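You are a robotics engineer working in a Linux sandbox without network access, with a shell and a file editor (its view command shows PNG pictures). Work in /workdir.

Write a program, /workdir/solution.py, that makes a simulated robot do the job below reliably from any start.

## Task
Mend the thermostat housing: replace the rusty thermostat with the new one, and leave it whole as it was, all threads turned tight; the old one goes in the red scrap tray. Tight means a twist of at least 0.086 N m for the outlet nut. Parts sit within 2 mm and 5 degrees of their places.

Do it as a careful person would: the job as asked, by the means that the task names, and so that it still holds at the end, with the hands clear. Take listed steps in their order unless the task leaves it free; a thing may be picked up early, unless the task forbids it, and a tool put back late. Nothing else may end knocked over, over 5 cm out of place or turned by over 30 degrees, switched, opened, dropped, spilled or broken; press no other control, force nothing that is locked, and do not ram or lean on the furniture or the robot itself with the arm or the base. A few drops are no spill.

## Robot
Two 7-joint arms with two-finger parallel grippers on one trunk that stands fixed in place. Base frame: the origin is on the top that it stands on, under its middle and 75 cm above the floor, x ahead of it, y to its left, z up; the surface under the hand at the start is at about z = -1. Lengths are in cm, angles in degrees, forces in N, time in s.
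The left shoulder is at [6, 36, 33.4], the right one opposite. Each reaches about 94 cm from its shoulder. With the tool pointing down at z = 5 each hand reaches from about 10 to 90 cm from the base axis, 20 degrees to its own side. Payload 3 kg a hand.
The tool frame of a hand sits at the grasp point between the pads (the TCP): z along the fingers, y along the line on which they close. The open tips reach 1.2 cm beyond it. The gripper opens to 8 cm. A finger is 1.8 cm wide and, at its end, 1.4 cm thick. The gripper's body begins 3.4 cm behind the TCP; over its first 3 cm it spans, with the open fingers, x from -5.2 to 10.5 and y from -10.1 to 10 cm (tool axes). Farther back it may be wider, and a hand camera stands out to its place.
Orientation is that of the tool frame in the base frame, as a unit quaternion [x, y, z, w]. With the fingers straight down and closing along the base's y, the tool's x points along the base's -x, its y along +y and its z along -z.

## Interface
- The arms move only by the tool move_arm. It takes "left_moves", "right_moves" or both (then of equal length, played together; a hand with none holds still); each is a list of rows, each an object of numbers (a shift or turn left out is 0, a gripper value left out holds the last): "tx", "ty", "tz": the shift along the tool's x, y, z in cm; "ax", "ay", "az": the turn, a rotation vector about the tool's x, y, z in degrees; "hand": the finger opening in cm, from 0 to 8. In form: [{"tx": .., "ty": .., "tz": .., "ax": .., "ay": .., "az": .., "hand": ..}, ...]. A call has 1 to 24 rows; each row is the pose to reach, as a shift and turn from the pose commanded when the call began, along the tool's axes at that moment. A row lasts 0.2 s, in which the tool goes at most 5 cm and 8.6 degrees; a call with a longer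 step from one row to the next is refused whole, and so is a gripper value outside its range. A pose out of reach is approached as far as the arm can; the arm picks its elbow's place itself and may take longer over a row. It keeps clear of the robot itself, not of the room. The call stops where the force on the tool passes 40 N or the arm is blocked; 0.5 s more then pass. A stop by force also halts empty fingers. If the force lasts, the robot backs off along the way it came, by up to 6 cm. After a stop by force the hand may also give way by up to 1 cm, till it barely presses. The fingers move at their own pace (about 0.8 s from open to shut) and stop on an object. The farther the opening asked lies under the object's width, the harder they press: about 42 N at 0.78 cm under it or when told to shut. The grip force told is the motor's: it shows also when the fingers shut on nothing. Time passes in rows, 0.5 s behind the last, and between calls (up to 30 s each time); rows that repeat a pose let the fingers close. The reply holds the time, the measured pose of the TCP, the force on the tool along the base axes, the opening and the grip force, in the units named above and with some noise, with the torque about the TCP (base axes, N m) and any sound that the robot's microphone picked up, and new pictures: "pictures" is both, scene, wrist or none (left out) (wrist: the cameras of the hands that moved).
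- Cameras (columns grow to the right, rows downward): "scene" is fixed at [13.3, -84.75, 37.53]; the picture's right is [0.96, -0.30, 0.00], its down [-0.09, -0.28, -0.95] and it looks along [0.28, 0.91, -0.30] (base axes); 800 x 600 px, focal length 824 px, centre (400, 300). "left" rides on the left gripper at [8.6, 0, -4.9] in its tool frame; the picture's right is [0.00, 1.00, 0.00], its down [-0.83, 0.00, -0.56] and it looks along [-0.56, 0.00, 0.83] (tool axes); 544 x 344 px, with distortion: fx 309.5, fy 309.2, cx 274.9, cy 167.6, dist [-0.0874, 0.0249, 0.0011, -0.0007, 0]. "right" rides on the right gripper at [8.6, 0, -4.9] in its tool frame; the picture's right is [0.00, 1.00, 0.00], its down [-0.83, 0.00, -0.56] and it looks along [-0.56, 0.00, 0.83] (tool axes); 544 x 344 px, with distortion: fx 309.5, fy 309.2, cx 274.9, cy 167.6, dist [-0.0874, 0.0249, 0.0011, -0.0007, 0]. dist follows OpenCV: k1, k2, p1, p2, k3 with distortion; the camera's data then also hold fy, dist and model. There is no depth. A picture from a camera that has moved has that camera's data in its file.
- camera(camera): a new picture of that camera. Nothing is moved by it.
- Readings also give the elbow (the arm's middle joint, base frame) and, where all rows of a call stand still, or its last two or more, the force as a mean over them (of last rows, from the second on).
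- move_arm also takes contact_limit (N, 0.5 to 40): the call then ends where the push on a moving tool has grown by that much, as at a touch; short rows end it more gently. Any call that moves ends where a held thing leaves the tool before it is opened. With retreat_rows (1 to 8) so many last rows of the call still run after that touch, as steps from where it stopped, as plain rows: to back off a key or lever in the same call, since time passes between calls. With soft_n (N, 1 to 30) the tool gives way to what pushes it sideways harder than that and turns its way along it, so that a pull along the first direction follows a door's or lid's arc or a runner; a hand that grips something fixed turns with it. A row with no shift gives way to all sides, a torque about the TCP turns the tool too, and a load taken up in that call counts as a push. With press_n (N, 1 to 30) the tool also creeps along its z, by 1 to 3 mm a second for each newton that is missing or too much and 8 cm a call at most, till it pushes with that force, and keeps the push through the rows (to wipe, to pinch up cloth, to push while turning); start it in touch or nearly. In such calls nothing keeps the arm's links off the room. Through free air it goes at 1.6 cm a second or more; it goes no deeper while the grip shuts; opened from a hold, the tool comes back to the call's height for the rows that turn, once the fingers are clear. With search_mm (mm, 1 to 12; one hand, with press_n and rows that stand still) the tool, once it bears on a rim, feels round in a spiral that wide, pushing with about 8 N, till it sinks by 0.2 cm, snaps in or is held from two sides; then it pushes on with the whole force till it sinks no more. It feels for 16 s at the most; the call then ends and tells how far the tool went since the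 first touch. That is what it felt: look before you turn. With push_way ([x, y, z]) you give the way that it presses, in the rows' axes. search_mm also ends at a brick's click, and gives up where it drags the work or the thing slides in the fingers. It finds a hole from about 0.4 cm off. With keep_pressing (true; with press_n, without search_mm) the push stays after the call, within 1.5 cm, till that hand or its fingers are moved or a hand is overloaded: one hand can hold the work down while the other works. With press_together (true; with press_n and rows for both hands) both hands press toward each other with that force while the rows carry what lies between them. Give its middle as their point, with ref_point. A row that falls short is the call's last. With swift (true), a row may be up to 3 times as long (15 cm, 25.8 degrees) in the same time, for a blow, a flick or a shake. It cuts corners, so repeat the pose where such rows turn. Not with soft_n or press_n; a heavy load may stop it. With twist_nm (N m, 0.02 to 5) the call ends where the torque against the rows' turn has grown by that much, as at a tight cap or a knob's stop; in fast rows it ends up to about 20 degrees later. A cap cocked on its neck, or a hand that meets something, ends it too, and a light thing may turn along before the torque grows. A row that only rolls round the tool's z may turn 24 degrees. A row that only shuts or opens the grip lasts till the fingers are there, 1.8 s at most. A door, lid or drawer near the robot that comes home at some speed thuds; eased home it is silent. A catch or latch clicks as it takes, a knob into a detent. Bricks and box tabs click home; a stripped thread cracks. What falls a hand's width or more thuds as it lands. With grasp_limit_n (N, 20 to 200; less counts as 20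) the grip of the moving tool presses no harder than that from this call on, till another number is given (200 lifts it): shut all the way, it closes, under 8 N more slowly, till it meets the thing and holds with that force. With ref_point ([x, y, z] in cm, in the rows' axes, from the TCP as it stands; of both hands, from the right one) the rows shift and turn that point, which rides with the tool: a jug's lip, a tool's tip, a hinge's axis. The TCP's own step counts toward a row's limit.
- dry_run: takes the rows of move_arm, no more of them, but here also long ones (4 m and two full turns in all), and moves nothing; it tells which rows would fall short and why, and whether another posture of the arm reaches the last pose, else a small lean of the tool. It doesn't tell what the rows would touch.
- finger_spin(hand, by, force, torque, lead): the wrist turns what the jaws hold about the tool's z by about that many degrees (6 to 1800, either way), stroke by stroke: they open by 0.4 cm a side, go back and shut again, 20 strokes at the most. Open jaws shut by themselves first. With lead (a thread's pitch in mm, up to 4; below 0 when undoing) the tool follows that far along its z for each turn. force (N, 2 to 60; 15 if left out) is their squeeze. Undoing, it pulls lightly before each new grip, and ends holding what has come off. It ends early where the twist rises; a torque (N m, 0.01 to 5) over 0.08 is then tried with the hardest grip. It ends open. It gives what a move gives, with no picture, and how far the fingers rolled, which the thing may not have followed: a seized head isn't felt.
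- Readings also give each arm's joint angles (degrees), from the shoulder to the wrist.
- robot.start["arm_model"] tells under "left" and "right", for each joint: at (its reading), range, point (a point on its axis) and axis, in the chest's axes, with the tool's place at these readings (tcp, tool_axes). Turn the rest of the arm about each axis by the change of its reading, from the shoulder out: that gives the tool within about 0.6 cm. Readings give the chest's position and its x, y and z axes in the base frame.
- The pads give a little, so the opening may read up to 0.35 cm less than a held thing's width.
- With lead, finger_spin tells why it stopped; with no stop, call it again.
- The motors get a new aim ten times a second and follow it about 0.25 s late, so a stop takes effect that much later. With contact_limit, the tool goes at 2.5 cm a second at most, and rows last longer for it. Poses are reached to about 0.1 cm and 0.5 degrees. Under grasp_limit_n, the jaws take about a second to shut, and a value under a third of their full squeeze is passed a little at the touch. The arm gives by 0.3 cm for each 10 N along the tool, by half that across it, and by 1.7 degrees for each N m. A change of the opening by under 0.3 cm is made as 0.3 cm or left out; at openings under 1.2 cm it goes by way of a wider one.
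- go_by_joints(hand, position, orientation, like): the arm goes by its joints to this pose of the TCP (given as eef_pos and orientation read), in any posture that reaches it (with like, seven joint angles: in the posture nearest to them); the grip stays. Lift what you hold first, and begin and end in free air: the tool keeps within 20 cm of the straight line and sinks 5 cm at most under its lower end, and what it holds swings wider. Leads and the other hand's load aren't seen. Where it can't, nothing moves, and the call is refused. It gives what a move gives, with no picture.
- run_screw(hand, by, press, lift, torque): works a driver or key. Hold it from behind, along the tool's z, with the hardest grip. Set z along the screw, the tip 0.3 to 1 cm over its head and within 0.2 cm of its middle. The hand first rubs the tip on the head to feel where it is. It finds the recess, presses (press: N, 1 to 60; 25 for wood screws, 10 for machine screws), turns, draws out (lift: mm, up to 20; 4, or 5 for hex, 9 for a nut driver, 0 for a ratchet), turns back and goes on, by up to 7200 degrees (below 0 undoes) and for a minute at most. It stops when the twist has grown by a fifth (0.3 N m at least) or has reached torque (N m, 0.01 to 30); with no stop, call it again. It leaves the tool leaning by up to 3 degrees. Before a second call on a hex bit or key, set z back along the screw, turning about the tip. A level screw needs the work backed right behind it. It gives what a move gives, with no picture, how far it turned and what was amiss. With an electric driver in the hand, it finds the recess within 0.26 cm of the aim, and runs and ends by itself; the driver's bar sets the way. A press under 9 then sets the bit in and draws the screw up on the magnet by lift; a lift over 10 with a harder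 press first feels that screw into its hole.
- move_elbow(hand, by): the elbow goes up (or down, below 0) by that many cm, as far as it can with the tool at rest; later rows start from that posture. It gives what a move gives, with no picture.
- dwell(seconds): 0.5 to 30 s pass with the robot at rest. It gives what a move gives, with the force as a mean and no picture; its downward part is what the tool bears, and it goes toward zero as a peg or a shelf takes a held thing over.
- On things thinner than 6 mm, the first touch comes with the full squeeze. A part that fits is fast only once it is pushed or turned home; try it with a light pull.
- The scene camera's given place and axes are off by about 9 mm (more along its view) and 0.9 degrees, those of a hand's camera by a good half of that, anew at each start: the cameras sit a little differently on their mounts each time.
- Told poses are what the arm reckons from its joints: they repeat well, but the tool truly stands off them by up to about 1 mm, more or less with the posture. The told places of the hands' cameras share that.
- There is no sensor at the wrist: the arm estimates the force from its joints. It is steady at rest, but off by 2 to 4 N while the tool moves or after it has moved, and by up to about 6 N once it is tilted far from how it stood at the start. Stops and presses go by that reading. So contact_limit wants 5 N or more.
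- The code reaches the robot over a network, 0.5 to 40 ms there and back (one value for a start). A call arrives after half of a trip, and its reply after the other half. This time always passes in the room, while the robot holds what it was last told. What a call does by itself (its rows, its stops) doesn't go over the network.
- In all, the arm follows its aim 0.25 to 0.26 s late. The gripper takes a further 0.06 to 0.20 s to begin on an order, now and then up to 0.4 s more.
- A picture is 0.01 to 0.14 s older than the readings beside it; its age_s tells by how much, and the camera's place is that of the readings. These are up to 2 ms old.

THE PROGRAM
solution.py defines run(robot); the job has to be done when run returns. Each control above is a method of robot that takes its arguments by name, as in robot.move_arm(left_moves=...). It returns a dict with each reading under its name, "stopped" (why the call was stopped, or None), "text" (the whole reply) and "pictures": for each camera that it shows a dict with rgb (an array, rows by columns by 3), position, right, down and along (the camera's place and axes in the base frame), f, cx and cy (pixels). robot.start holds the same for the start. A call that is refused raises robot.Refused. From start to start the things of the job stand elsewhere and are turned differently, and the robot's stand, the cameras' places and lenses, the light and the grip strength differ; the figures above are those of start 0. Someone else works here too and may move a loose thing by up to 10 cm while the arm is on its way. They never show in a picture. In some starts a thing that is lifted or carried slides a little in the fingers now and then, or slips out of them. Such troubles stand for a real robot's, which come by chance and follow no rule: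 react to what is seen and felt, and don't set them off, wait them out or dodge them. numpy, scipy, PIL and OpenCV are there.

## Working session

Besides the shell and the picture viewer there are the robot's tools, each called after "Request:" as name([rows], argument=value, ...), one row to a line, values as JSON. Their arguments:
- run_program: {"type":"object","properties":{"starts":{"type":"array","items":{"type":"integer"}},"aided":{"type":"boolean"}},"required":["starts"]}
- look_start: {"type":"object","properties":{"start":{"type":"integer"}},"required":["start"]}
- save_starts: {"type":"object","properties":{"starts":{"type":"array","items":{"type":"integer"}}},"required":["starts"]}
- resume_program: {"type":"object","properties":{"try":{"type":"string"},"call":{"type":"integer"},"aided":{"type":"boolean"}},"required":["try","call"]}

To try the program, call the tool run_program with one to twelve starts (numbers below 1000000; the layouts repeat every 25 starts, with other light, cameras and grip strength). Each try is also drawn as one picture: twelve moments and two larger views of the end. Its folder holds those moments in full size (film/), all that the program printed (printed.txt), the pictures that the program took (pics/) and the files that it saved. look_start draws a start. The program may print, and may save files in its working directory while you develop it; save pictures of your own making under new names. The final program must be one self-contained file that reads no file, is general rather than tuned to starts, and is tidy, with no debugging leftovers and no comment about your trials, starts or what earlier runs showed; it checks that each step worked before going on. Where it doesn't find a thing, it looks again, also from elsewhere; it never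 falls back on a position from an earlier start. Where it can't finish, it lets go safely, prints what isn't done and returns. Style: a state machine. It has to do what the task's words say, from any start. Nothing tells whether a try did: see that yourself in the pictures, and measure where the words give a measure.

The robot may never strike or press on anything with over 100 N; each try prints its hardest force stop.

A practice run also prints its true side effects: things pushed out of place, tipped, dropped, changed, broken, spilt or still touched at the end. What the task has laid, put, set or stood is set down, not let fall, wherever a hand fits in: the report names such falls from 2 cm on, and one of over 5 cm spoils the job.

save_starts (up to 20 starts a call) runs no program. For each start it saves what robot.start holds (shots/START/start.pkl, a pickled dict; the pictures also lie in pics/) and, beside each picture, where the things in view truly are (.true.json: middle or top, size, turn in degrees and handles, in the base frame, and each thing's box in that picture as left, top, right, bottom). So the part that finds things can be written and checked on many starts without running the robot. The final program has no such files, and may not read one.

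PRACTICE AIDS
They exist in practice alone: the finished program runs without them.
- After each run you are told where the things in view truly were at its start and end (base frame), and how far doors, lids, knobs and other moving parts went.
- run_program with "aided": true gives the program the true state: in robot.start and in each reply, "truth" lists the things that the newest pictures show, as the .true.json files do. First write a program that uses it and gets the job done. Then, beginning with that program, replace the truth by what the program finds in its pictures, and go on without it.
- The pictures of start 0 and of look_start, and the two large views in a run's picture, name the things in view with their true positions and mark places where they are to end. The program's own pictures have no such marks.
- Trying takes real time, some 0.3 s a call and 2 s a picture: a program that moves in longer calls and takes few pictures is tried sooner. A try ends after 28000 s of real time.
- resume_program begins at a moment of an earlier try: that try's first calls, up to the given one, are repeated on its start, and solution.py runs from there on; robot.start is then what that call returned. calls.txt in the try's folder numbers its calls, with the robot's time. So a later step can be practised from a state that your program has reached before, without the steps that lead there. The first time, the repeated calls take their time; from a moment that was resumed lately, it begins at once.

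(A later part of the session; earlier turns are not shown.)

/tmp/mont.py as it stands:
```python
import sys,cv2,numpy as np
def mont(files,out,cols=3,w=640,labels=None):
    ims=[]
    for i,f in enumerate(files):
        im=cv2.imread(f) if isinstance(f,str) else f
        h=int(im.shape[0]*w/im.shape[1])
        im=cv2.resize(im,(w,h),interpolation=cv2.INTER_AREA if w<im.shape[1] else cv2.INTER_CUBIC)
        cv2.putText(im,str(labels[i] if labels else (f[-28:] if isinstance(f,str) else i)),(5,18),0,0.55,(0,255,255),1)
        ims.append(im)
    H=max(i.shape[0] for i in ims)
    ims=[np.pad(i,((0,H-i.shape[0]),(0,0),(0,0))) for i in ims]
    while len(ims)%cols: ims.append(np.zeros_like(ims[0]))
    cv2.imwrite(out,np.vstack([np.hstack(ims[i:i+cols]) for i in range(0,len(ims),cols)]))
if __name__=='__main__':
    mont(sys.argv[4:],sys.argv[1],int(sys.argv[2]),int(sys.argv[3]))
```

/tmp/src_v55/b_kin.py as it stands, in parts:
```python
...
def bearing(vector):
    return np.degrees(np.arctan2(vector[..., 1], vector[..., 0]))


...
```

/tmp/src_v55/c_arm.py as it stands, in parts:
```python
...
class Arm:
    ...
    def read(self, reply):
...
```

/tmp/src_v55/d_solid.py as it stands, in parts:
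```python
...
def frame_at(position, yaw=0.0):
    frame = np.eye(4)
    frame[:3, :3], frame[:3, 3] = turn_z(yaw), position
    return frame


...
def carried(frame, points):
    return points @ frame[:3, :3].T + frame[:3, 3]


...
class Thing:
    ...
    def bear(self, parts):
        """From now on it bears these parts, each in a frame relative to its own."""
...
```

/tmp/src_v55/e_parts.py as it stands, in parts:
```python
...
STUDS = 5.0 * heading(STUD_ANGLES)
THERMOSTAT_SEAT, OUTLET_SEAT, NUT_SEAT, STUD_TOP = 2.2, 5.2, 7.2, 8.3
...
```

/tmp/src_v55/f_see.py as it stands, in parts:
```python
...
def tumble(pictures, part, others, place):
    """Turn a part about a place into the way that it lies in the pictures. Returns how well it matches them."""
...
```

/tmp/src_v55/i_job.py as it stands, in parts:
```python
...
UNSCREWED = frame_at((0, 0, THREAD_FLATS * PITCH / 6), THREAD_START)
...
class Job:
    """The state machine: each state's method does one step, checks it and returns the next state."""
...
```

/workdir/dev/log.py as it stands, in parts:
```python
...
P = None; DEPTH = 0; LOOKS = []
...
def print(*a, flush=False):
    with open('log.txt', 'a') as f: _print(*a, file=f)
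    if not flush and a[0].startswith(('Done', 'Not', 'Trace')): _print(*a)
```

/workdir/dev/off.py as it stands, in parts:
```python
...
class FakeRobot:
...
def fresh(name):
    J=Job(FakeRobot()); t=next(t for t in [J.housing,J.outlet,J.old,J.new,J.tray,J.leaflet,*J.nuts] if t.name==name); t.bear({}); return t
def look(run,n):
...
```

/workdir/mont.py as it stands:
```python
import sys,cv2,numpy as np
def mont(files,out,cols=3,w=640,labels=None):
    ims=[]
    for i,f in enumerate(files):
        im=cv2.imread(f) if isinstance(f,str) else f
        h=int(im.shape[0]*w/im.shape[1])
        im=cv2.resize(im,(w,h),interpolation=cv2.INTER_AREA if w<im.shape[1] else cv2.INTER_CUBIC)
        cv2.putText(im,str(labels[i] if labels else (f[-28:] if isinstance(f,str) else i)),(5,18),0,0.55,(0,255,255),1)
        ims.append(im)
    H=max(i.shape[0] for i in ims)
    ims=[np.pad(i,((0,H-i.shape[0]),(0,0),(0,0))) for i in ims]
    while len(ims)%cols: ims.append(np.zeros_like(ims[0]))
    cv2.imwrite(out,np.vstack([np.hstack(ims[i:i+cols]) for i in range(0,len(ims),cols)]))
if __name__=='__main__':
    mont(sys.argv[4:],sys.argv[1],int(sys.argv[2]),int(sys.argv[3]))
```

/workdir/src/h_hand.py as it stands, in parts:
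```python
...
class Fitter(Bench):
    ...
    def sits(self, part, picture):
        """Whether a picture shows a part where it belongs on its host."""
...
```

View /workdir/view/m.png

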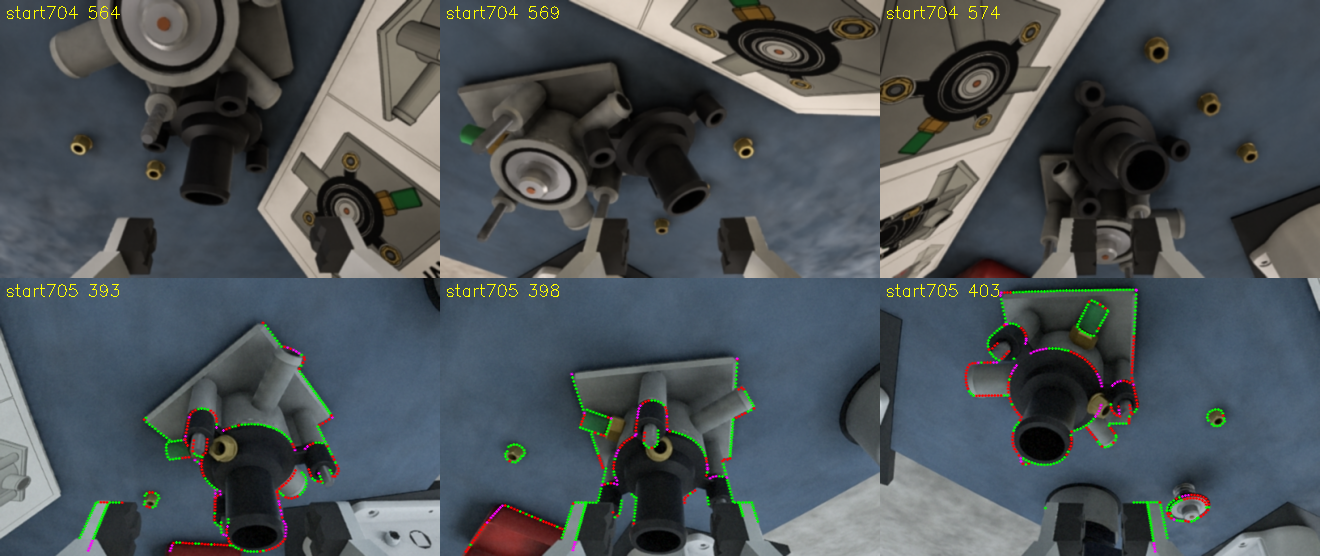

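```bash
cd /workdir && export OMP_NUM_THREADS=1 OPENBLAS_NUM_THREADS=1; cat > /tmp/t5.py <<'EOF'
exec(open('/workdir/dev/off.py').read())
if sys.argv[1]=='a':
  for ns in ((564,569,574),(644,649,654)):
    L=[look('055_start704',n) for n in ns]; P=[l[0] for l in L]; T=L[0][1]
    for p in P: p.arm=P[0].arm
    part=fresh('outlet')
    for dz in (2,3.5,5):
        t=time.time(); r=tumble(P,part,T,np.array([33.93,-20.18,dz])); print(dz,round(r,2),part.place,round(part.lean),carried(part.frame,part.corners.mean(0)),round(time.time()-t))
else:
    L=[look('055_start705',n) for n in (393,398,403)]; P=[l[0] for l in L]; T=L[0][1]
    for p in P: p.arm=P[0].arm
    part=fresh('nut'); part.radius=2.1
    r=tumble(P,part,T,np.array([20.44,8.35,6.4])); print('nut',r,part.place,part.lean,carried(part.frame,np.array([0,0,.55])))
    # seat hypothesis
    def test(run,ns,name,seat):
        out=[]
        for n in ns:
            p,T,l=look(run,n); J=Job(FakeRobot()); b=J.bench; b.things=[t for t in T if t.name!=name or name=='nut']; b.arm=p.arm; p.arm.calibrated=True
            h=next(t for t in T if t.name=='housing'); part=fresh(name); h.bear({**{k:v for k,v in h.parts.items()},part:seat})
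            global align; a=align; S=[]
            def align(*x,**k): S.append(a(*x,**k)); return S[-1]
            r=b.sits(part,p); align=a; out.append(f'{r}:{S[-1]:.2f}')
        print(run,name,*out)
    s=frame_at((0,0,THERMOSTAT_SEAT))
    test('055_start713',(592,597,602),'rusty thermostat',s); test('055_start702',(429,434,439),'rusty thermostat',s)
    test('055_start704',(458,463,468),'new thermostat',s)
    print('absent'); test('055_start713',(592,597,602),'new thermostat',s); test('055_start704',(458,463,468),'rusty thermostat',s); test('055_start704',(458,463,468),'outlet',frame_at((0,0,OUTLET_SEAT)))
    for st in STUDS: test('055_start715',(261,266,271),'nut',frame_at((*st,NUT_SEAT),bearing(-st))@UNSCREWED)
EOF
python /tmp/t5.py a & python /tmp/t5.py b; wait
```

```text
nut 0.95 [20.22  8.98  6.29] 46.54545406165963 [20.35  8.6   6.67]
055_start713 rusty thermostat True:1.00 True:1.00 False:1.00
055_start702 rusty thermostat True:0.90 True:0.88 True:0.92
055_start704 new thermostat True:0.97 True:0.84 True:0.79
absent
055_start713 new thermostat False:0.07 False:0.14 False:0.20
055_start704 rusty thermostat False:0.00 False:0.00 False:0.00
055_start704 outlet False:0.21 False:0.20 False:0.20
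055_start715 nut False:0.00 False:0.00 False:0.00
055_start715 nut False:0.00 False:0.00 False:0.00
055_start715 nut True:0.88 True:0.98 True:0.88
2 0.62 [ 32.77 -19.78   1.34] 27 [ 33.09 -20.52   2.93] 10
3.5 0.62 [ 32.77 -19.78   1.34] 27 [ 33.09 -20.51   2.94] 11
5 0.62 [ 32.77 -19.78   1.34] 27 [ 33.09 -20.52   2.93] 12
2 0.63 [ 32.77 -19.77   1.36] 27 [ 33.09 -20.5    2.95] 10
3.5 0.63 [ 32.77 -19.77   1.36] 27 [ 33.09 -20.5    2.95] 11
5 0.62 [ 32.76 -19.77   1.36] 27 [ 33.09 -20.5    2.95] 12
```

```bash
cd /workdir && ls && wc -l src/*.py && cat build.sh && cat /tmp/sub.py && cat src/g_bench.py
```

```text
build.sh
dev
mont.py
pics
runs
shots
solution.py
src
start0
view
   16 src/a_head.py
  150 src/b_kin.py
  140 src/c_arm.py
  143 src/d_solid.py
   56 src/e_parts.py
  283 src/f_see.py
  352 src/g_bench.py
  403 src/h_hand.py
  350 src/i_job.py
 1893 total
#!/bin/bash
# build.sh [final | RUN CALL [patch.py]]
cd /workdir
if [ "$1" = final ]; then cat src/*.py > solution.py
else cat src/*.py dev/log.py $3 > solution.py
  [ -n "$2" ] && sed -i "s/^RESUME = None/RESUME = ('$1', $2)/" solution.py
fi
python -c "exec(open('solution.py').read())" && wc -l solution.py
import os; os.chdir('/workdir')
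def sub(f,a,b,n=1):
    s=open(f).read(); assert s.count(a)>=1,(f,a); open(f,'w').write(s.replace(a,b) if n==0 else s.replace(a,b,n))
def cut(f,a,b,new):
    s=open(f).read(); i=s.index(a); j=s.index(b,i+1) if b else len(s); open(f,'w').write(s[:i]+new+s[j:])


# ---------------------------------------------------------------- getting about and finding things

# Joint angles from where an arm begins its work to where it waits; it swings folded up, clear of the walls.
SWING = np.array([[60, -22, 0, 135, 0, 67, 0], [20, -45, 0, 158, 0, 67, 0],
                  [-80, -45, 0, 158, 0, 67, 0], [-90, 0, 0, 110, 0, 70, 0.0]])
READY, ASIDE = SWING[0], SWING[-1]
HUB = np.array([26.0, 0.0, 24.0])
TABLE_CELLS = np.stack(np.meshgrid(np.arange(-40.0, 80), np.arange(-65.0, 66), indexing='ij'), -1)
WALL_MARGIN, ELBOW_ROOM, SKIRT = 1.5, 5.0, 12.0
# What a way costs: beginning it afresh, changing arms for it, a way that is hard to go, and one that cannot be gone.
FRESH_START, CHANGE_OF_ARMS, AWKWARD, HOPELESS = 5.0, 15.0, 20.0, 100.0
BATCH = 64
# Which pose of a way stands above the task's first one.
ABOVE = 5
NEAR_VIEW, FAR_VIEW = (6, 10, 15, 22), (22, 32)


def routes(start, tasks, heights, skirted):
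    """Ways from a pose through each task's poses: up, across and down, turning either way.

    They lead across straight, by the hub, or round one of the skirted places.
    """
    options = []
    short_turn = wrap(tasks[:, 0, 3] - start[3])
    for turn in (short_turn, short_turn - np.copysign(360, short_turn)):
        work = tasks.copy()
        work[..., 3] += (start[3] + turn - tasks[:, 0, 3])[:, None]
        first = np.tile(start, (len(tasks), 1, 1))
        straight = np.linspace(first[:, 0], work[:, 0], 5, axis=1)
        straight[..., 2] = np.maximum(straight[..., 2], heights[:, None])
        crossings = [straight, straight[:, [0, 0, 2, 4, 4]]]
        crossings[-1][:, 1:4, :3] = HUB
        for place in skirted:
            leave, arrive = bearing(straight[:, [0, 4], :3] - place).T
            angles = np.linspace(leave, leave + wrap(arrive - leave), 3, axis=1)
            crossings.append(straight.copy())
            crossings[-1][:, 1:4, :2] = place[:2] + SKIRT * heading(angles)
        options += [np.concatenate([first, across, work], 1) for across in crossings]
    return np.stack(options)


def shortfall(margins, least, wanted):
    """The cost of the narrowest margin along each way."""
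    margin = margins.min(1)
    return HOPELESS * (margin < least) + AWKWARD * np.clip((wanted - margin) / (wanted - least), 0, 2) ** 2


def view_tasks(place, yaws, heights):
    """Poses from which the hand camera shows a place."""
    return np.array([[[*(place[:2] - heading(yaw) * (slope * (height + 5) - 8.6)), place[2] + height, yaw, 0]]
                     for height in heights for slope in (0.6, 0.85) for yaw in yaws])


class Bench:
    """The things on the table, and the arms that move among them."""

    def __init__(self, robot, work, others):
        self.robot, self.work, self.things = robot, work, [work, *others]
        self.workplace = Thing('workplace', work.solids)
        self.arms = [Arm(robot, side) for side in SIDES]
        self.arm = None
        self.table, self.bare, self.wall = -0.5, None, None
        self.held, self.hold, self.origins = None, None, []
        self.homes, self.lost, self.hemmed_in, self.bumps = {}, [], set(), []

    def other(self, arm):
        return self.arms[1 - self.arms.index(arm)]

    def host(self, part):
        """The thing that bears a part, or the part itself."""
        return next((thing for thing in self.things if part in thing.parts), part)

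    def frame(self, part):
        host = self.host(part)
        return part.frame if host is part else host.frame @ host.parts[part]

    def around(self, thing):
        return [other for other in [*self.things, self.held] if other not in (thing, None)]

    def stands(self, thing):
        return thing.lean < 15 and abs(thing.place[2] - self.table) < 0.3

    def detach(self, part):
        """A part is no longer where it was: in the hand, on a host or on the table."""
        host = self.host(part)
        part.frame = self.frame(part)
        self.hemmed_in.discard(part)
        if part is self.held:
            part.frame, self.held = self.arm.frame @ self.hold, None
        elif host is part:
            self.things.remove(part)
        else:
            host.bear({other: frame for other, frame in host.parts.items() if other is not part})

    def lose(self, part, why):
        """Note that a part has to be searched for. Returns the trouble to raise."""
        self.detach(part)
        self.lost.append(part)
        return Trouble(f'the {part.name} {why}')

    def crossing_heights(self, start, ends):
        """How high the tool has to go so that its load and its body pass over what stands near each straight way."""
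        hang, width = 2.5, 9.0
        if self.held:
            load = carried(self.arm.frame @ self.hold, self.held.corners) - self.arm.position
            span = np.linalg.norm(load[:, :2], axis=1).max()
            hang, width = 1.0 - load[:, 2].min() + span * (self.held.lean > 15), span + 3.5
        ways = np.linspace(start[:3], ends[:, :3], 24) * (1, 1, 0) + (0, 0, self.table + 2)
        heights = np.full(len(ends), self.table + hang + 0.5)
        for thing in self.things:
            if thing.top < HUB[2]:
                distance = thing.distance(ways).min(0)
                heights = np.maximum(heights, thing.top + np.select([distance < width, distance < 15], [hang, 0], -99))
        return heights

    def crowding(self, arm, poses, track, other_joints, opening, spare):
        """What it costs that an arm comes near the robot, the room or the things along each of its tracks."""
        own, centres = self_clearance(track, arm.side, other_joints)
        fingers = np.array([(0, side * (opening / 2 + y), z) for side in (-1, 1) for y, z in FINGER_BALLS])
        tips = poses[:, :, None, :3] + np.einsum('...ij,nj->...ni', tool_axes(poses), fingers)
        from_wall = -(centres[..., :2] @ self.wall[:2] + self.wall[2]) - WALL_MARGIN
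        room = (np.minimum(centres[..., 2] - self.table, from_wall) - ARM_BALLS[:, 4]).min(-1)
        centres, radii = np.concatenate([centres, tips], 2), np.r_[ARM_BALLS[:, 4], [FINGER_RADIUS] * len(fingers)]
        for thing in self.things:
            if thing is not spare:
                room = np.minimum(room, (thing.distance(centres, 3.0) - radii).min(-1))
        return shortfall(own, 0.5, 6) + shortfall(room, 0.3, 3)

    def risk(self, ways):
        """What it costs to carry a load high up or over things, where it would be worse if it slipped out."""
        below = np.linspace(ways[:, :ABOVE, :3], ways[:, 1:ABOVE + 1, :3], 8) * (1, 1, 0) + (0, 0, self.table)
        share_over = np.any([thing.distance(below) < 0.5 for thing in self.things], 0).mean(0)
        length_over = (share_over * np.linalg.norm(below[-1] - below[0], axis=2)).sum(1)
        return (ways[:, :, 2].max(1) - ways[:, -1, 2] + length_over) / 2

    def rate(self, arm, tasks, opening=3.0, spare=None, afresh=True):
        """The best way for an arm through each task, and what it costs. The spare thing is meant to be touched."""
        if len(tasks) > BATCH:
            halves = [self.rate(arm, half, opening, spare, afresh) for half in np.array_split(tasks, 2)]
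            return [np.concatenate(results) for results in zip(*halves)]
        joints, others = (READY, ASIDE) if afresh else (arm.joints, self.other(arm).joints)
        start = pose_of(link_frames(READY, arm.side)[7]) if afresh else arm.pose
        options = routes(start, tasks, self.crossing_heights(start, tasks[:, 0]), [self.work.place] * bool(self.held))
        ways = options.reshape(-1, *options.shape[2:])
        poses = np.linspace(ways[:, :-1], ways[:, 1:], 5, axis=2)[:, :, 1:].reshape(len(ways), -1, 5)
        poses, track, short = (values[:, 3:] for values in (poses, *roll_out(joints, poses, arm.side)))
        play = np.minimum(track - JOINT_LOW, JOINT_HIGH - track).min(-1)
        length = abs(np.diff(ways, axis=1)).sum(1) @ (2, 2, 2, 1, 2)
        costs = shortfall(play, 1.5, 12) + HOPELESS * (short.max(1) > 1) + length / 100
        possible = costs < HOPELESS
        costs[possible] += self.crowding(arm, poses[possible], track[possible], others, opening, spare)
        if self.held:
            costs += self.risk(ways)
        for place in self.bumps:
            costs += 2 * AWKWARD * (np.linalg.norm(ways[:, ABOVE, :3] - place, axis=1) < 4)
        costs = costs.reshape(len(options), -1)
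        return costs.min(0), options[costs.argmin(0), range(len(tasks))]

    def approach(self, tasks, opening=None, spare=None, extra=lambda arm: 0.0, limit=HOPELESS):
        """Bring a hand above the first pose of the easiest task. Returns which task that is."""
        @cache
        def rated(arm, afresh):
            costs, ways = self.rate(arm, np.array(tasks), opening or self.arm.gap + 1, spare, afresh)
            return costs + extra(arm), ways

        options = [(self.arm, False, 0), (self.arm, True, FRESH_START)]
        options += [] if self.held else [(self.other(self.arm), True, CHANGE_OF_ARMS)]
        if rated(self.arm, False)[0].min() > FRESH_START:
            options.sort(key=lambda option: rated(*option[:2])[0].min() + option[2])
        for arm, afresh, _ in options[:1] + [option for option in options[1:] if option[1]]:
            costs, ways = rated(arm, afresh)
            if afresh and costs.min() < limit:
                self.take_up(arm)
                rated.cache_clear()
                costs, ways = rated(arm, False)
            for index in np.argsort(costs)[:24]:
                if costs[index] < limit and arm.reaches(ways[index][1:]):
                    self.travel(ways[index], None if self.held else opening)
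                    return index
        raise OutOfReach('no hand gets there')

    def travel(self, way, opening):
        """Go up and across. After a bump all ways are gone more slowly, and those to the same place are shunned."""
        step = (2.0 if self.held else 3.0) / (1 + len(self.bumps))
        try:
            self.arm.move(way[1], step=step)
            self.arm.move(*way[2:ABOVE + 1], opening=opening, step=step)
        except Bump:
            self.bumps.append(way[ABOVE, :3])
            raise

    def withdraw(self):
        """Lift the working hand clear of everything, into the posture from which it begins."""
        arm = self.arm
        ready = pose_of(link_frames(READY, arm.side)[7])
        _, (way,) = self.rate(arm, np.array([[ready]]), afresh=False)
        arm.move(way[1], step=2.5)
        arm.play(subdivide(way[1:], 3.0, 7.5))
        with suppress(self.robot.Refused):
            arm.take_posture(READY)

    def take_up(self, arm):
        """Let this arm work, with the other one out of its way."""
        way_in = SWING[-2::-1] if self.arm else [READY]
        if self.arm:
            self.withdraw()
        if arm is not self.arm:
            self.arm = None
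            for joints in SWING[1:]:
                self.other(arm).take_posture(joints)
            for joints in way_in:
                arm.take_posture(joints)
            self.arm = arm

    def look(self, arm=None):
        arm = arm or self.arm
        other = self.other(arm)
        body = MAST_CAPSULES + placed_capsules(arm.joints, arm.side, 3) + placed_capsules(other.joints, other.side)
        picture = Picture(self.robot.camera(camera=arm.side)['pictures'][arm.side], arm, body)
        if self.held:
            self.held.frame = arm.frame @ self.hold
            picture.hide_thing(self.held)
        return picture

    def views(self, place, heights, spare=None):
        """Pictures of a place from three sides, each with empty jaws at another opening."""
        arm = self.arm
        for yaw, opening in ((50, 7.0), (130, 4.0), (210, 1.5)):
            tasks = view_tasks(place, -arm.sign * (yaw + np.arange(-30, 31, 15)), heights)
            prices = tasks[:, 0, 2] - tasks[0, 0, 2] + abs(tasks[:, 0, 3] + arm.sign * yaw) / 15
            with suppress(OutOfReach):
                self.approach(tasks, opening, spare, lambda other: prices + HOPELESS * (other is not arm))
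                arm.jaws(0 if self.held else opening)
                yield self.look()

    def sees(self, thing, *pictures):
        """Bring a thing's frame up to date from pictures. Returns whether they show it."""
        before, others = thing.frame, self.around(thing)
        rise = 0.0 if self.arm.calibrated else 1.0
        seen = align(pictures, thing, others, (0.7, 0.7, rise, 0, 0, 5)) > 0.45
        if not seen:
            frames = [frame_at(before[:3, 3], yaw) @ frame_at(-before[:3, 3]) @ before
                      for yaw in np.arange(0, thing.period, 10) - thing.period // 20 * 10]
            seen = (spot(pictures, thing, frames, (18, 18), others, 8, rise) > 0.25
                    and align(pictures, thing, others, (0.7, 0.7, rise, 0, 0, 5)) > 0.5)
        thing.frame = frame_at((0, 0, before[2, 3] - thing.place[2])) @ thing.frame if seen else before
        return seen

    def guesses(self, thing):
        """Places on the table at which to look for a thing: where it was, then ever farther from there."""
        places = np.array([(*place, self.table) for place in [thing.place[:2], *product((12, 30), (-35, 0, 35))]])
        return places[np.argsort(np.linalg.norm(places - thing.place, axis=1))]

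    def find(self, thing):
        """Look for a thing, from elsewhere if need be. Returns whether it was in view where it was thought to be."""
        place = thing.place
        if self.sees(thing, self.look()):
            return np.linalg.norm(thing.place - place) < 1.5
        if not any(self.sees(thing, picture) for picture in self.views(place, FAR_VIEW)):
            raise self.lose(thing, 'is not to be seen')
        return False

    def search(self, thing, hint):
        """Look all over the table for a lost thing, and see how it lies."""
        last = thing.frame
        for guess in self.guesses(thing):
            pictures = list(self.views(guess, FAR_VIEW))
            thing.frame = frame_at(guess, bearing(last[:, 0]))
            if pictures and (self.sees_standing(thing, pictures) or self.traces(thing, pictures, hint)):
                if self.stands(thing):
                    turn = wrap(thing.yaw - bearing(last[:, 0]), thing.period)
                    thing.frame = frame_at((*thing.place[:2], self.table), bearing(last[:, 0]) + turn)
                self.lost.remove(thing)
                self.things.append(thing)
                return
        thing.frame = last
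        raise Trouble(f'the {thing.name} is nowhere to be seen')

    def close_views(self, thing, place):
        return list(self.views(place, np.add(NEAR_VIEW, thing.radius)))

    def sees_standing(self, thing, pictures):
        """Whether a wide thing stands on the table by these pictures, and also from close by."""
        return (thing.wide and self.sees(thing, *pictures)
                and self.sees(thing, *self.close_views(thing, thing.place) or pictures))

    def traces(self, part, pictures, hint):
        """Look closely where the pictures show a fallen part's paint, and at a hint. Returns whether it is there."""
        if part.period > 120:
            return False
        size = part.radius
        places = likely_places(pictures, part, self.things, part.place - (22, 22, size), part.place + (22, 22, 15))
        bare = self.cells()[self.bare]
        places = [place for place in places if np.linalg.norm((bare - place)[:, :2], axis=1).min() < 2]
        for place in places[:1] + [hint] + places[1:3]:
            pictures = self.close_views(part, place)
            if len(pictures) > 1:
                if place is not hint:
                    place = likely_places(pictures, part, self.things, place - 3 * size, place + 3 * size)[0]
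                if tumble(pictures, part, self.things, place) > 0.6:
                    return True
        return False

    def calibrate(self, thing):
        """Measure the camera's mount from views round a thing; the first camera also measures the table's height."""
        arm = self.arm
        sights = [(picture, thing.place) for picture in self.views(thing.place + (0, 0, 4), (10, 14, 20, 28), thing)
                  if self.sees(thing, picture)]
        if len(sights) < 2 or np.ptp([place for _, place in sights], axis=0).max() > 1.5:
            self.find(thing)
            raise Trouble(f'the {thing.name} was not seen in one place from two sides')
        pictures, freedom = [picture for picture, _ in sights], (1, 1, not self.other(arm).calibrated, 0, 0, 5)
        if align(pictures, thing, self.around(thing), freedom, calibrate=True, reaches=(16, 10, 6, 4, 3, 2, 2)) < 0.45:
            raise Trouble(f'the views of the {thing.name} do not agree')
        arm.calibrated = True

    def set_table(self, height):
        """All the things stand on a table of this height."""
        self.table = height
        for thing in self.things:
            thing.frame = frame_at((*thing.place[:2], height), thing.yaw)
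        self.workplace.frame = self.work.frame

    def cells(self):
        return np.dstack([TABLE_CELLS, np.full(TABLE_CELLS.shape[:2], self.table)])

    def map_table(self, pictures, board):
        """Note which cells are table top with nothing tall on it, and the wall along its edge behind a board."""
        cells = self.cells()
        bare = [plan_view([picture], cells, ['table'])[0] > 0.5 for picture in pictures]
        covered = [thing.distance(cells) < 1.5 for thing in self.things if thing is not board]
        self.bare = ndimage.binary_opening(ndimage.binary_closing(np.any(bare + covered, 0)))
        edges = ConvexHull(TABLE_CELLS[self.bare]).equations
        edges = edges[edges[:, :2] @ heading(board.yaw) > 0.85]
        self.wall = edges[np.argmax(edges @ (*carried(board.frame, board.corners)[:, :2].mean(0), 1))]

    def free_places(self, thing, margin, near, count, apart):
        """Places apart from each other where a thing can stand on the table, the nearest first.

        The place where the work was last worked on is kept free for it.
        """
        cells = self.cells()
        room = ndimage.distance_transform_edt(self.bare & (cells[..., 0] > 0))
        for other in self.around(thing) + [self.workplace] * (thing is not self.work):
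            room = np.minimum(room, other.distance(cells) - ELBOW_ROOM * (other in self.hemmed_in))
        cells, places = cells[room > thing.radius + margin], []
        while len(cells) and len(places) < count:
            places.append(cells[np.linalg.norm(cells[:, :2] - near[:2], axis=1).argmin()])
            cells = cells[np.linalg.norm(cells - places[-1], axis=1) > apart]
        return places
```

```bash
cd /workdir && cat src/h_hand.py
```

```text
# ---------------------------------------------------------------- handling things

TIGHT_TWIST, WRENCH_SQUEEZE, WRENCH_PRESS = 0.086, 28, 0.45
# A nut is turned with the fingertips this much higher than it is carried, clear of its flange.
TURNING_RISE = 0.22
# Where a part that does not go in is tried next, in steps of the play of its fit.
PECKS = np.vstack([np.zeros((2, 2)), heading(np.arange(6) * 60), 1.8 * heading(np.arange(10) * 36)])
# How far the tool may be tilted where it reaches down between the studs.
SUNK_TILT = 15
PARKING_YAWS, SWIVELS = range(0, 360, 60), (0, -12, 12, -24, 24)
# The tilts of the tool with which a fallen part is stood up; close over the table only the middle ones are possible.
ROCKING = np.array([-40, -28, -22, -12, 0, 15, 30, 38, 45, 52, 60])
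# A part that is let go at a greater lean than this stays lying.
TIPPING = 50

# Where a part is to go: frames to choose from and their prices, the thing that is to bear it,
# how far the tool may be tilted there, and how far it has to turn to both sides.
Goal = namedtuple('Goal', 'frames prices host tilt sweep', defaults=[0.0, None, 90, 0.0])


def swept(pose, sweep):
    """The task of taking a pose and turning by the sweep to both sides."""
    return [pose, turned(pose, -sweep), turned(pose, sweep)] if sweep else [pose]


def tip_reach(slant):
    """How far the fingertips reach beyond the TCP along a way that slants from them."""
    return abs(heading(slant)) @ (1.2, 0.9)


def grasp_pose(part, frame, yaw, tilt=0.0):
    """The pose that grasps a part in a frame: a wide one by its top if the hand is on that side, else by its foot."""
    yaw = bearing(frame[:, 0]) + yaw
    slant = wrap(tilt - np.degrees(np.arctan2(frame[:2, 2] @ heading(yaw), frame[2, 2])))
    height = part.grip.tips + tip_reach(slant) if part.wide and abs(slant) < 90 else 0.3
    x, y, z = carried(frame, (*part.grip.beside, height))
    floor = carried(frame, part.corners)[:, 2].min()
    return np.array([x, y, max(z, floor + 0.3 + tip_reach(tilt)), yaw, tilt])


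def spin_nut(arm, flats):
    """Turn the nut between the open jaws by so many flats (above 0: undo), in strokes of 30 degrees to each side."""
    poses, openings, middle, way = [], [], arm.pose, np.sign(flats)
    for _ in range(abs(flats)):
        poses += [turned(middle, way * angle) for angle in (10, -10, -30)]
        for angle in (-30, -10, 10, 30, 30):
            poses.append(turned(raised(middle, way * PITCH * (angle + 30) / 360), way * angle))
        openings += [NUT_SLACK] * 3 + [NUT_PINCH] * 4 + [NUT_SLACK]
        middle = raised(middle, way * PITCH / 6)
    stopped = arm.play(poses + [turned(middle, way * 15), middle], openings, grasp_limit_n=200)
    if stopped:
        raise Trouble(f'the nut cannot be turned: {stopped}')


def felt_twist(arm):
    """The mean torque over a few small turns in the tightening direction; each move shifts the single readings."""
    readings = []
    for _ in range(8):
        arm.move(turned(arm.pose, -1))
        readings.append(arm.twist)
    return np.mean(readings)


def wrench_nut(arm, first, last):
    """One firm stroke between two angles that also holds the housing down. Returns the twist if the nut sticks fast.

    A nut that sticks pries the jaws apart, so their squeeze limits the twist. It is read against that of open jaws.
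    """
    middle, twist = arm.pose, None
    arm.move(turned(middle, first), opening=NUT_SLACK, turn=20)
    narrowest = arm.jaws(0, WRENCH_SQUEEZE)
    if narrowest < NUT_PINCH:
        raise Trouble('there is no nut between the jaws')
    arm.move(raised(arm.pose, -WRENCH_PRESS), step=0.06)
    for pose in subdivide([arm.pose, turned(arm.pose, last - first)], 1, 10):
        arm.move(pose, turn=20)
        narrowest = min(narrowest, arm.gap)
        if last < first and arm.gap > narrowest + 0.05:
            twist = felt_twist(arm)
            break
    arm.move(raised(arm.pose, WRENCH_PRESS), opening=NUT_SLACK, step=0.12)
    if twist is None:
        arm.move(raised(middle, PITCH * (last - first) / 360), turn=20)
        return None
    arm.move(turned(middle, 8), turn=20)
    return twist - felt_twist(arm)


class Fitter(Bench):
    """Picks things up and puts them down."""

    def look(self, arm=None):
        picture = super().look(arm)
        if self.held:
            self.check_hold(picture)
        return picture

    def check_hold(self, picture):
        """See that the part is still in the jaws, and whether it has slid or swivelled there."""
        arm, part = self.arm, self.held
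        if arm.gap < part.grip.width - 0.35:
            raise self.lose(part, 'has slipped out of the fingers')
        expected = part.frame
        freedom = (0.3, 0.1, 0.3, 1, 8, 3) if part.wide else (0, 0, 0.3, 0, 0, 0)
        for swivel in SWIVELS if part.wide else [0]:
            part.frame = arm.frame @ nudge([0, 0, 0, 0, np.radians(swivel), 0]) @ self.hold
            share = align([picture], part, self.things, freedom, arm.pose[3], reaches=(16, 10, 6, 4, 3, 2))
            if share > (0.7 if swivel else 0.55):
                if np.linalg.norm(carried(part.frame - expected, part.corners), axis=1).max() > 0.12:
                    self.hold = np.linalg.inv(arm.frame) @ part.frame
                break
        part.frame = arm.frame @ self.hold

    def reach(self, part, grips, extra, sweep=0.0, limit=HOPELESS):
        """Put the open jaws round a part, in the easiest of the grips (yaw, tilt)."""
        host = self.host(part)
        opening = part.grip.opening + 0.7 * (host.lean > 15)
        for _ in range(5):
            tasks = [swept(grasp_pose(part, self.frame(part), *grip), sweep) for grip in grips]
            self.hemmed_in.discard(host)
            try:
                index = self.approach(tasks, opening, host, extra, limit)
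            except OutOfReach:
                self.hemmed_in.add(host)
                raise
            above = carried(self.frame(part), part.corners)[:, 2].max() - tasks[index][0][2] + 1.8
            if not self.arm.calibrated:
                self.calibrate(host)
            elif self.find(host):
                self.arm.lower(raised(grasp_pose(part, self.frame(part), *grips[index]), above))
                if self.find(host):
                    pose = grasp_pose(part, self.frame(part), *grips[index])
                    self.arm.settle(raised(pose, above), 0.08)
                    self.arm.lower(pose, step=0.3)
                    self.arm.settle(pose, 0.06)
                    return
        raise Trouble(f'the {part.name} does not stay in one place')

    def grasp(self, part):
        """Shut the jaws on a part, which draws it to their middle, and see where along the pads it lies."""
        arm = self.arm
        excess = arm.jaws(0) - part.grip.width
        if not -0.3 < excess < (0.3 if self.stands(self.host(part)) else 1.0):
            raise self.lose(part, 'is not in the jaws as it should be')
        self.detach(part)
        self.origins = [frame_at(part.place, arm.pose[3])] if self.stands(part) else []
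        spin = (bearing(part.frame[:3, :3].T @ arm.axes[:, 1]) - 90) * part.alike_all_round
        hold = np.linalg.inv(arm.frame) @ part.frame @ frame_at(0, spin)
        if part.wide:
            hold[:3, :3] = Rotation.align_vectors(hold[:3, 2] * (1, 0, 1), hold[:3, 2])[0].as_matrix() @ hold[:3, :3]
        hold[1, 3] = -hold[1, 2] * part.corners[:, 2].max() / 2
        part.frame = arm.frame @ hold
        if align([self.look()], part, self.things, (0.2, 0, 0, 0, 0, 0), arm.pose[3]) > 0.7:
            hold = np.linalg.inv(arm.frame) @ part.frame
        self.held, self.hold = part, hold

    def lift(self, part):
        """Take the part between the jaws and draw it gently out of what it sits in."""
        self.grasp(part)
        self.arm.move(raised(self.arm.pose, 4.0 if part.wide and not self.stands(part) else 1.0), step=0.6)
        self.look()

    def carrying_pose(self, frame):
        """The tool pose that brings the held part into a frame."""
        return pose_of(frame @ np.linalg.inv(self.hold))

    def onward(self, part, goal):
        """What it costs to bring a part to a goal: by arm, by yaw and tilt of the grip, and by frame."""
        yaws = [0] if part.alike_all_round or not goal.host else part.grip.yaws
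        tilts = np.array(part.grip.tilts)
        allowed = abs(tilts) <= goal.tilt
        tasks = np.array([swept(grasp_pose(part, frame, yaw, tilt), goal.sweep)
                          for yaw, tilt, frame in product(yaws, tilts[allowed], goal.frames)])
        costs = np.full((2, len(yaws), len(tilts), len(goal.frames)), HOPELESS)
        rated = [self.rate(arm, tasks, part.grip.opening, goal.host or part)[0] for arm in self.arms]
        costs[:, :, allowed] = np.reshape(rated, costs[:, :, allowed].shape)
        return costs + goal.prices + abs(tilts[:, None]) / (2 if goal.tilt < 90 else 5)

    def fetch(self, part, goal, bearable=HOPELESS):
        """Pick a part up in a grip that also gets it to a goal, unless that adds more to the cost than is bearable."""
        grips = np.array(list(product(part.grip.yaws, part.grip.tilts)))
        sunk = carried(self.frame(part), part.corners)[:, 2].max() < self.host(part).top - 0.5
        costs = np.array([np.resize(cost, len(grips)) for cost in self.onward(part, goal).min(3)])
        costs += HOPELESS * sunk * (abs(grips[:, 1]) > SUNK_TILT)
        self.reach(part, grips, lambda arm: costs[self.arms.index(arm)], limit=min(costs.min() + bearable, HOPELESS))
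        self.lift(part)

    def parking(self, part, near):
        """Frames in which a part can stand on the table: where it was taken from, and apart from everything."""
        places = self.free_places(part, 1.0 + 2.0 / part.radius, near, 28, 3.5 + 0.7 * part.radius)
        frames = self.origins * (part is self.held) + [frame_at(*option) for option in product(places, PARKING_YAWS)]
        if not frames:
            raise Trouble(f'there is no room for the {part.name}')
        return frames

    def stopover(self, part, goal):
        """Places on the table, priced by what it costs to take a part from there to a goal."""
        frames = self.parking(part, HUB)
        costs = self.onward(part, Goal(frames)) + self.onward(part, goal).min((1, 3), keepdims=True)
        prices = costs.min((0, 1, 2)).reshape(-1, len(PARKING_YAWS)).min(1)
        return Goal(frames, prices.repeat(len(PARKING_YAWS)))

    def shift(self, part, goal):
        """Take a part and stand it on the table."""
        self.fetch(part, goal)
        self.set_down(goal)

    def bring(self, part, goal):
        """Take a part in a grip that gets it to a goal, by way of the table if that is easier."""
        try:
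            self.fetch(part, goal, AWKWARD)
        except OutOfReach:
            stopover = self.stopover(part, goal)
            with suppress(OutOfReach):
                self.fetch(part, stopover)
            if self.held:
                self.set_down(stopover)
            self.fetch(part, goal)

    def pick_up_fallen(self, part):
        """Pick a fallen part up with the tool tilted its way, so that it stands once the tool is tilted back."""
        grips = list(product(bearing(part.frame[:, 2]) - part.yaw + np.arange(0, 360, 22.5), ROCKING))
        x, y, z = (part.frame[:3, 2] @ tool_axes([grasp_pose(part, part.frame, *grip) for grip in grips])).T
        slants, skews = np.degrees(np.arctan2(x, -z)), np.degrees(np.arctan2(abs(y), np.hypot(x, z)))
        costs = abs(slants - np.clip(slants, -22, 45)) / 2 + abs(slants) / 10 + skews / 2
        if part.wide:
            from_top_only = part.lean < 120 and not any(part.grip.beside)
            costs += HOPELESS * ((skews > 25) | from_top_only & (abs(slants) > 88))
        self.reach(part, grips, lambda arm: costs - costs.min())
        self.lift(part)

    def hover(self, host, seats, height, sweep=0.0):
        """Bring the held part to a height over one of the seats on a host, best the first. Returns that seat."""
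        for _ in range(4):
            tasks = [swept(self.carrying_pose(host.frame @ seat), sweep) for seat in seats]
            seat = seats[self.approach(tasks, None, host, lambda arm: 4.0 * (np.arange(len(seats)) > 0))]
            if self.find(host):
                self.arm.move(raised(self.carrying_pose(host.frame @ seat), height), step=1.0)
                if self.find(host):
                    return seat
        raise Trouble(f'the {host.name} does not stay in one place')

    def sinks_to(self, pose):
        """Lower the held part a little beyond a pose. Returns whether nothing held it up before that."""
        self.arm.go(raised(pose, -0.12), step=0.1)
        return self.arm.position[2] < pose[2] + 0.18

    def lower(self, frame):
        """Lower the held part the last bit, till it stands in a frame."""
        if not any(self.sinks_to(self.carrying_pose(frame)) for _ in range(2)):
            if self.arm.position[2] > self.carrying_pose(frame)[2] + 0.5:
                raise Trouble(f'the {self.held.name} does not come down')

    def let_go(self, frame, host=None):
        """The held part now stands in a frame, by itself or relative to a host."""
        part, self.held = self.held, None
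        if host:
            host.bear({**host.parts, part: frame})
        else:
            part.frame = frame
            self.things.append(part)

    def release(self, frame, host=None):
        arm, opening = self.arm, self.held.grip.opening
        self.let_go(frame, host)
        arm.move(raised(arm.pose, 0.1))
        arm.jaws(opening)
        arm.move(raised(arm.pose, 3.5), step=1.0)

    def set_down(self, goal):
        """Put the held part on the table, in the easiest of a goal's frames."""
        part, tasks = self.held, [[self.carrying_pose(frame)] for frame in goal.frames]
        frame = goal.frames[self.approach(tasks, part.grip.opening, extra=lambda arm: goal.prices)]
        self.check_bare(frame[:3, 3], self.look())
        self.arm.lower(raised(self.carrying_pose(frame), 0.6))
        self.look()
        self.lower(frame)
        self.release(frame)
        if not self.stands(part):
            raise self.lose(part, 'was put down askew')
        self.find(part)

    def check_bare(self, place, picture):
        """See that nothing unknown stands where the held part is to go."""
        for thing in self.things:
            picture.hide_thing(thing)
        picture.clear = cv2.erode(picture.clear, np.ones((15, 15)))
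        cells = self.cells()
        taken = (plan_view([picture], cells, ['table'])[0] < 0.05) & self.bare
        if np.sum(taken & (np.linalg.norm(cells - place, axis=2) < self.held.radius + 2)) > self.held.radius:
            self.bare, self.origins = self.bare & ~taken, []
            raise Trouble(f'something stands where the {self.held.name} was to go')

    def stance(self, tilt):
        """The frame of the held part over the origin, with the tool at a tilt and as low as a table lets it come."""
        frame = np.eye(4)
        frame[:3] = tool_axes((0, 0, 0, 0, tilt)) @ self.hold[:3]
        lowest = min(carried(frame, self.held.corners)[:, 2].min(), -0.15 - tip_reach(tilt))
        frame[:3, 3] = 0, 0, frame[2, 3] - lowest
        return frame

    def park(self):
        """Put the held part on a free piece of the table: upright, or else lying so that it can be stood up next."""
        part, slant = self.held, self.carrying_pose(np.eye(4))[4]
        tilts = [slant] if abs(slant) < 20 else [np.clip(slant, ROCKING[0], ROCKING[-1]), -22, 15, 45]
        places = self.parking(part, (self.arm.position + HUB) / 2)
        frames = np.concatenate([places @ self.stance(tilt) for tilt in tilts])
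        leans = np.degrees(np.arccos(np.clip(frames[:, 2, 2], -1, 1)))
        prices, lying = leans - np.clip(leans - TIPPING, 0, 100 - TIPPING), leans > TIPPING
        if lying.any():
            regrips = [[(*frame[:2, 3], self.table + 2, bearing(frame[:, 2]), 40)] for frame in frames[lying]]
            prices[lying] += self.rate(self.arm, np.array(regrips))[0] / 2
        self.set_down(Goal(frames, prices - prices.min()))

    def insert(self, host, seats, depth, play, sweep=0.0):
        """Push the held part home into one of the seats on a host. Returns that seat."""
        seat = self.hover(host, seats, depth + 0.4, sweep)
        for peck in PECKS:
            pose = self.carrying_pose(host.frame @ seat) + (*play * peck, 0, 0, 0)
            self.arm.settle(raised(pose, depth + 0.15), play / 3)
            if all(self.sinks_to(raised(pose, height)) for height in (depth - 0.5, 0) if height >= 0):
                self.look()
                return seat
            self.arm.move(raised(pose, depth + 0.4), step=0.4)
            if not self.find(host):
                break
        raise Trouble(f'the {self.held.name} does not go into its place')

    def sits(self, part, picture):
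        """Whether a picture shows a part where it belongs on its host."""
        host = self.host(part)
        if not self.sees(host, picture):
            return False
        part.frame = seat = self.frame(part)
        hiding = [Thing(other.name, other.solids, self.frame(other)) for other in host.parts if other is not part]
        share = align([picture], part, hiding, (0.3, 0.3, 0.3, 4, 4, 4) if part.wide else (0, 0, 0.3, 0, 0, 4))
        off = np.linalg.norm(carried(part.frame - seat, part.corners.mean(0)))
        return share > 0.4 and off < 0.2 and part.lean < 3.5

    def is_threaded(self, host):
        """Whether the gripped nut is on its thread: it resists a short pull, or a longer one tips its host."""
        arm = self.arm
        pose, bearing_down = arm.pose, arm.force[2]
        arm.move(raised(pose, 0.35), step=0.12)
        threaded = bearing_down - arm.force[2] > 3.5
        if not threaded:
            arm.move(raised(pose, 1.0), step=0.2)
            tipped = Thing(host.name, host.solids, host.frame)
            align([self.look()], tipped, self.around(host), (0.3, 0.3, 0.5, 5, 5, 3), reaches=(24, 16, 10, 6, 4, 3))
            threaded = carried(tipped.frame, within(host.frame, pose[:3]))[2] > pose[2] + 0.4
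        arm.move(pose, step=0.12)
        return threaded

    def check_still(self, host):
        """See that a host has not turned along with a nut."""
        before = host.frame
        if not self.sees(host, self.look()) or angle_between(before, host.frame) > 8:
            self.homes.setdefault(host, before)
            raise Trouble(f'the {host.name} turns along with a nut')

    def note_turn(self, nut, flats):
        host = self.host(nut)
        frame = host.parts[nut].copy()
        frame[2, 3] = max(frame[2, 3] + flats * PITCH / 6, NUT_SEAT)
        host.bear({**host.parts, nut: frame})
        self.check_still(host)

    def screw(self, nut, flats):
        """Run the nut between the open jaws up (above 0) or down its stud."""
        for count in np.diff(np.linspace(0, flats, 2 + abs(flats) // 12).round().astype(int)):
            spin_nut(self.arm, count)
            self.note_turn(nut, count)

    def tighten(self, nut):
        """Turn the nut between the open jaws down firmly till it is tight. Returns the twist that it has borne."""
        beginnings = []
        for _ in range(27):
            twist = wrench_nut(self.arm, beginnings.pop() if beginnings else 30, -30)
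            self.note_turn(nut, -1)
            if twist is not None and twist > 1.25 * TIGHT_TWIST:
                return twist
            if twist is not None:
                # The jaws may have shut on the nut's corners, where they have no purchase.
                beginnings = beginnings or [30, -10, 10]
        raise Trouble('a nut does not get tight')

    def free_hand(self):
        """Put down what the hand holds, or let go of what it touches, and lift it clear."""
        if self.held:
            self.arm.jaws(0)
            self.look()
            self.park()
        else:
            self.arm.jaws(min(self.arm.gap + 0.7, 8))
            self.arm.move(raised(self.arm.pose, np.clip(HUB[2] - self.arm.pose[2], 0, 4)), step=1.0)

    def lay_down(self):
        """Lower what the hand still holds onto whatever is under it, and let go."""
        if self.held:
            self.arm.go(raised(self.arm.pose, self.table - self.arm.pose[2]), step=0.5, contact_limit=8)
            self.release(self.arm.frame @ self.hold)
```

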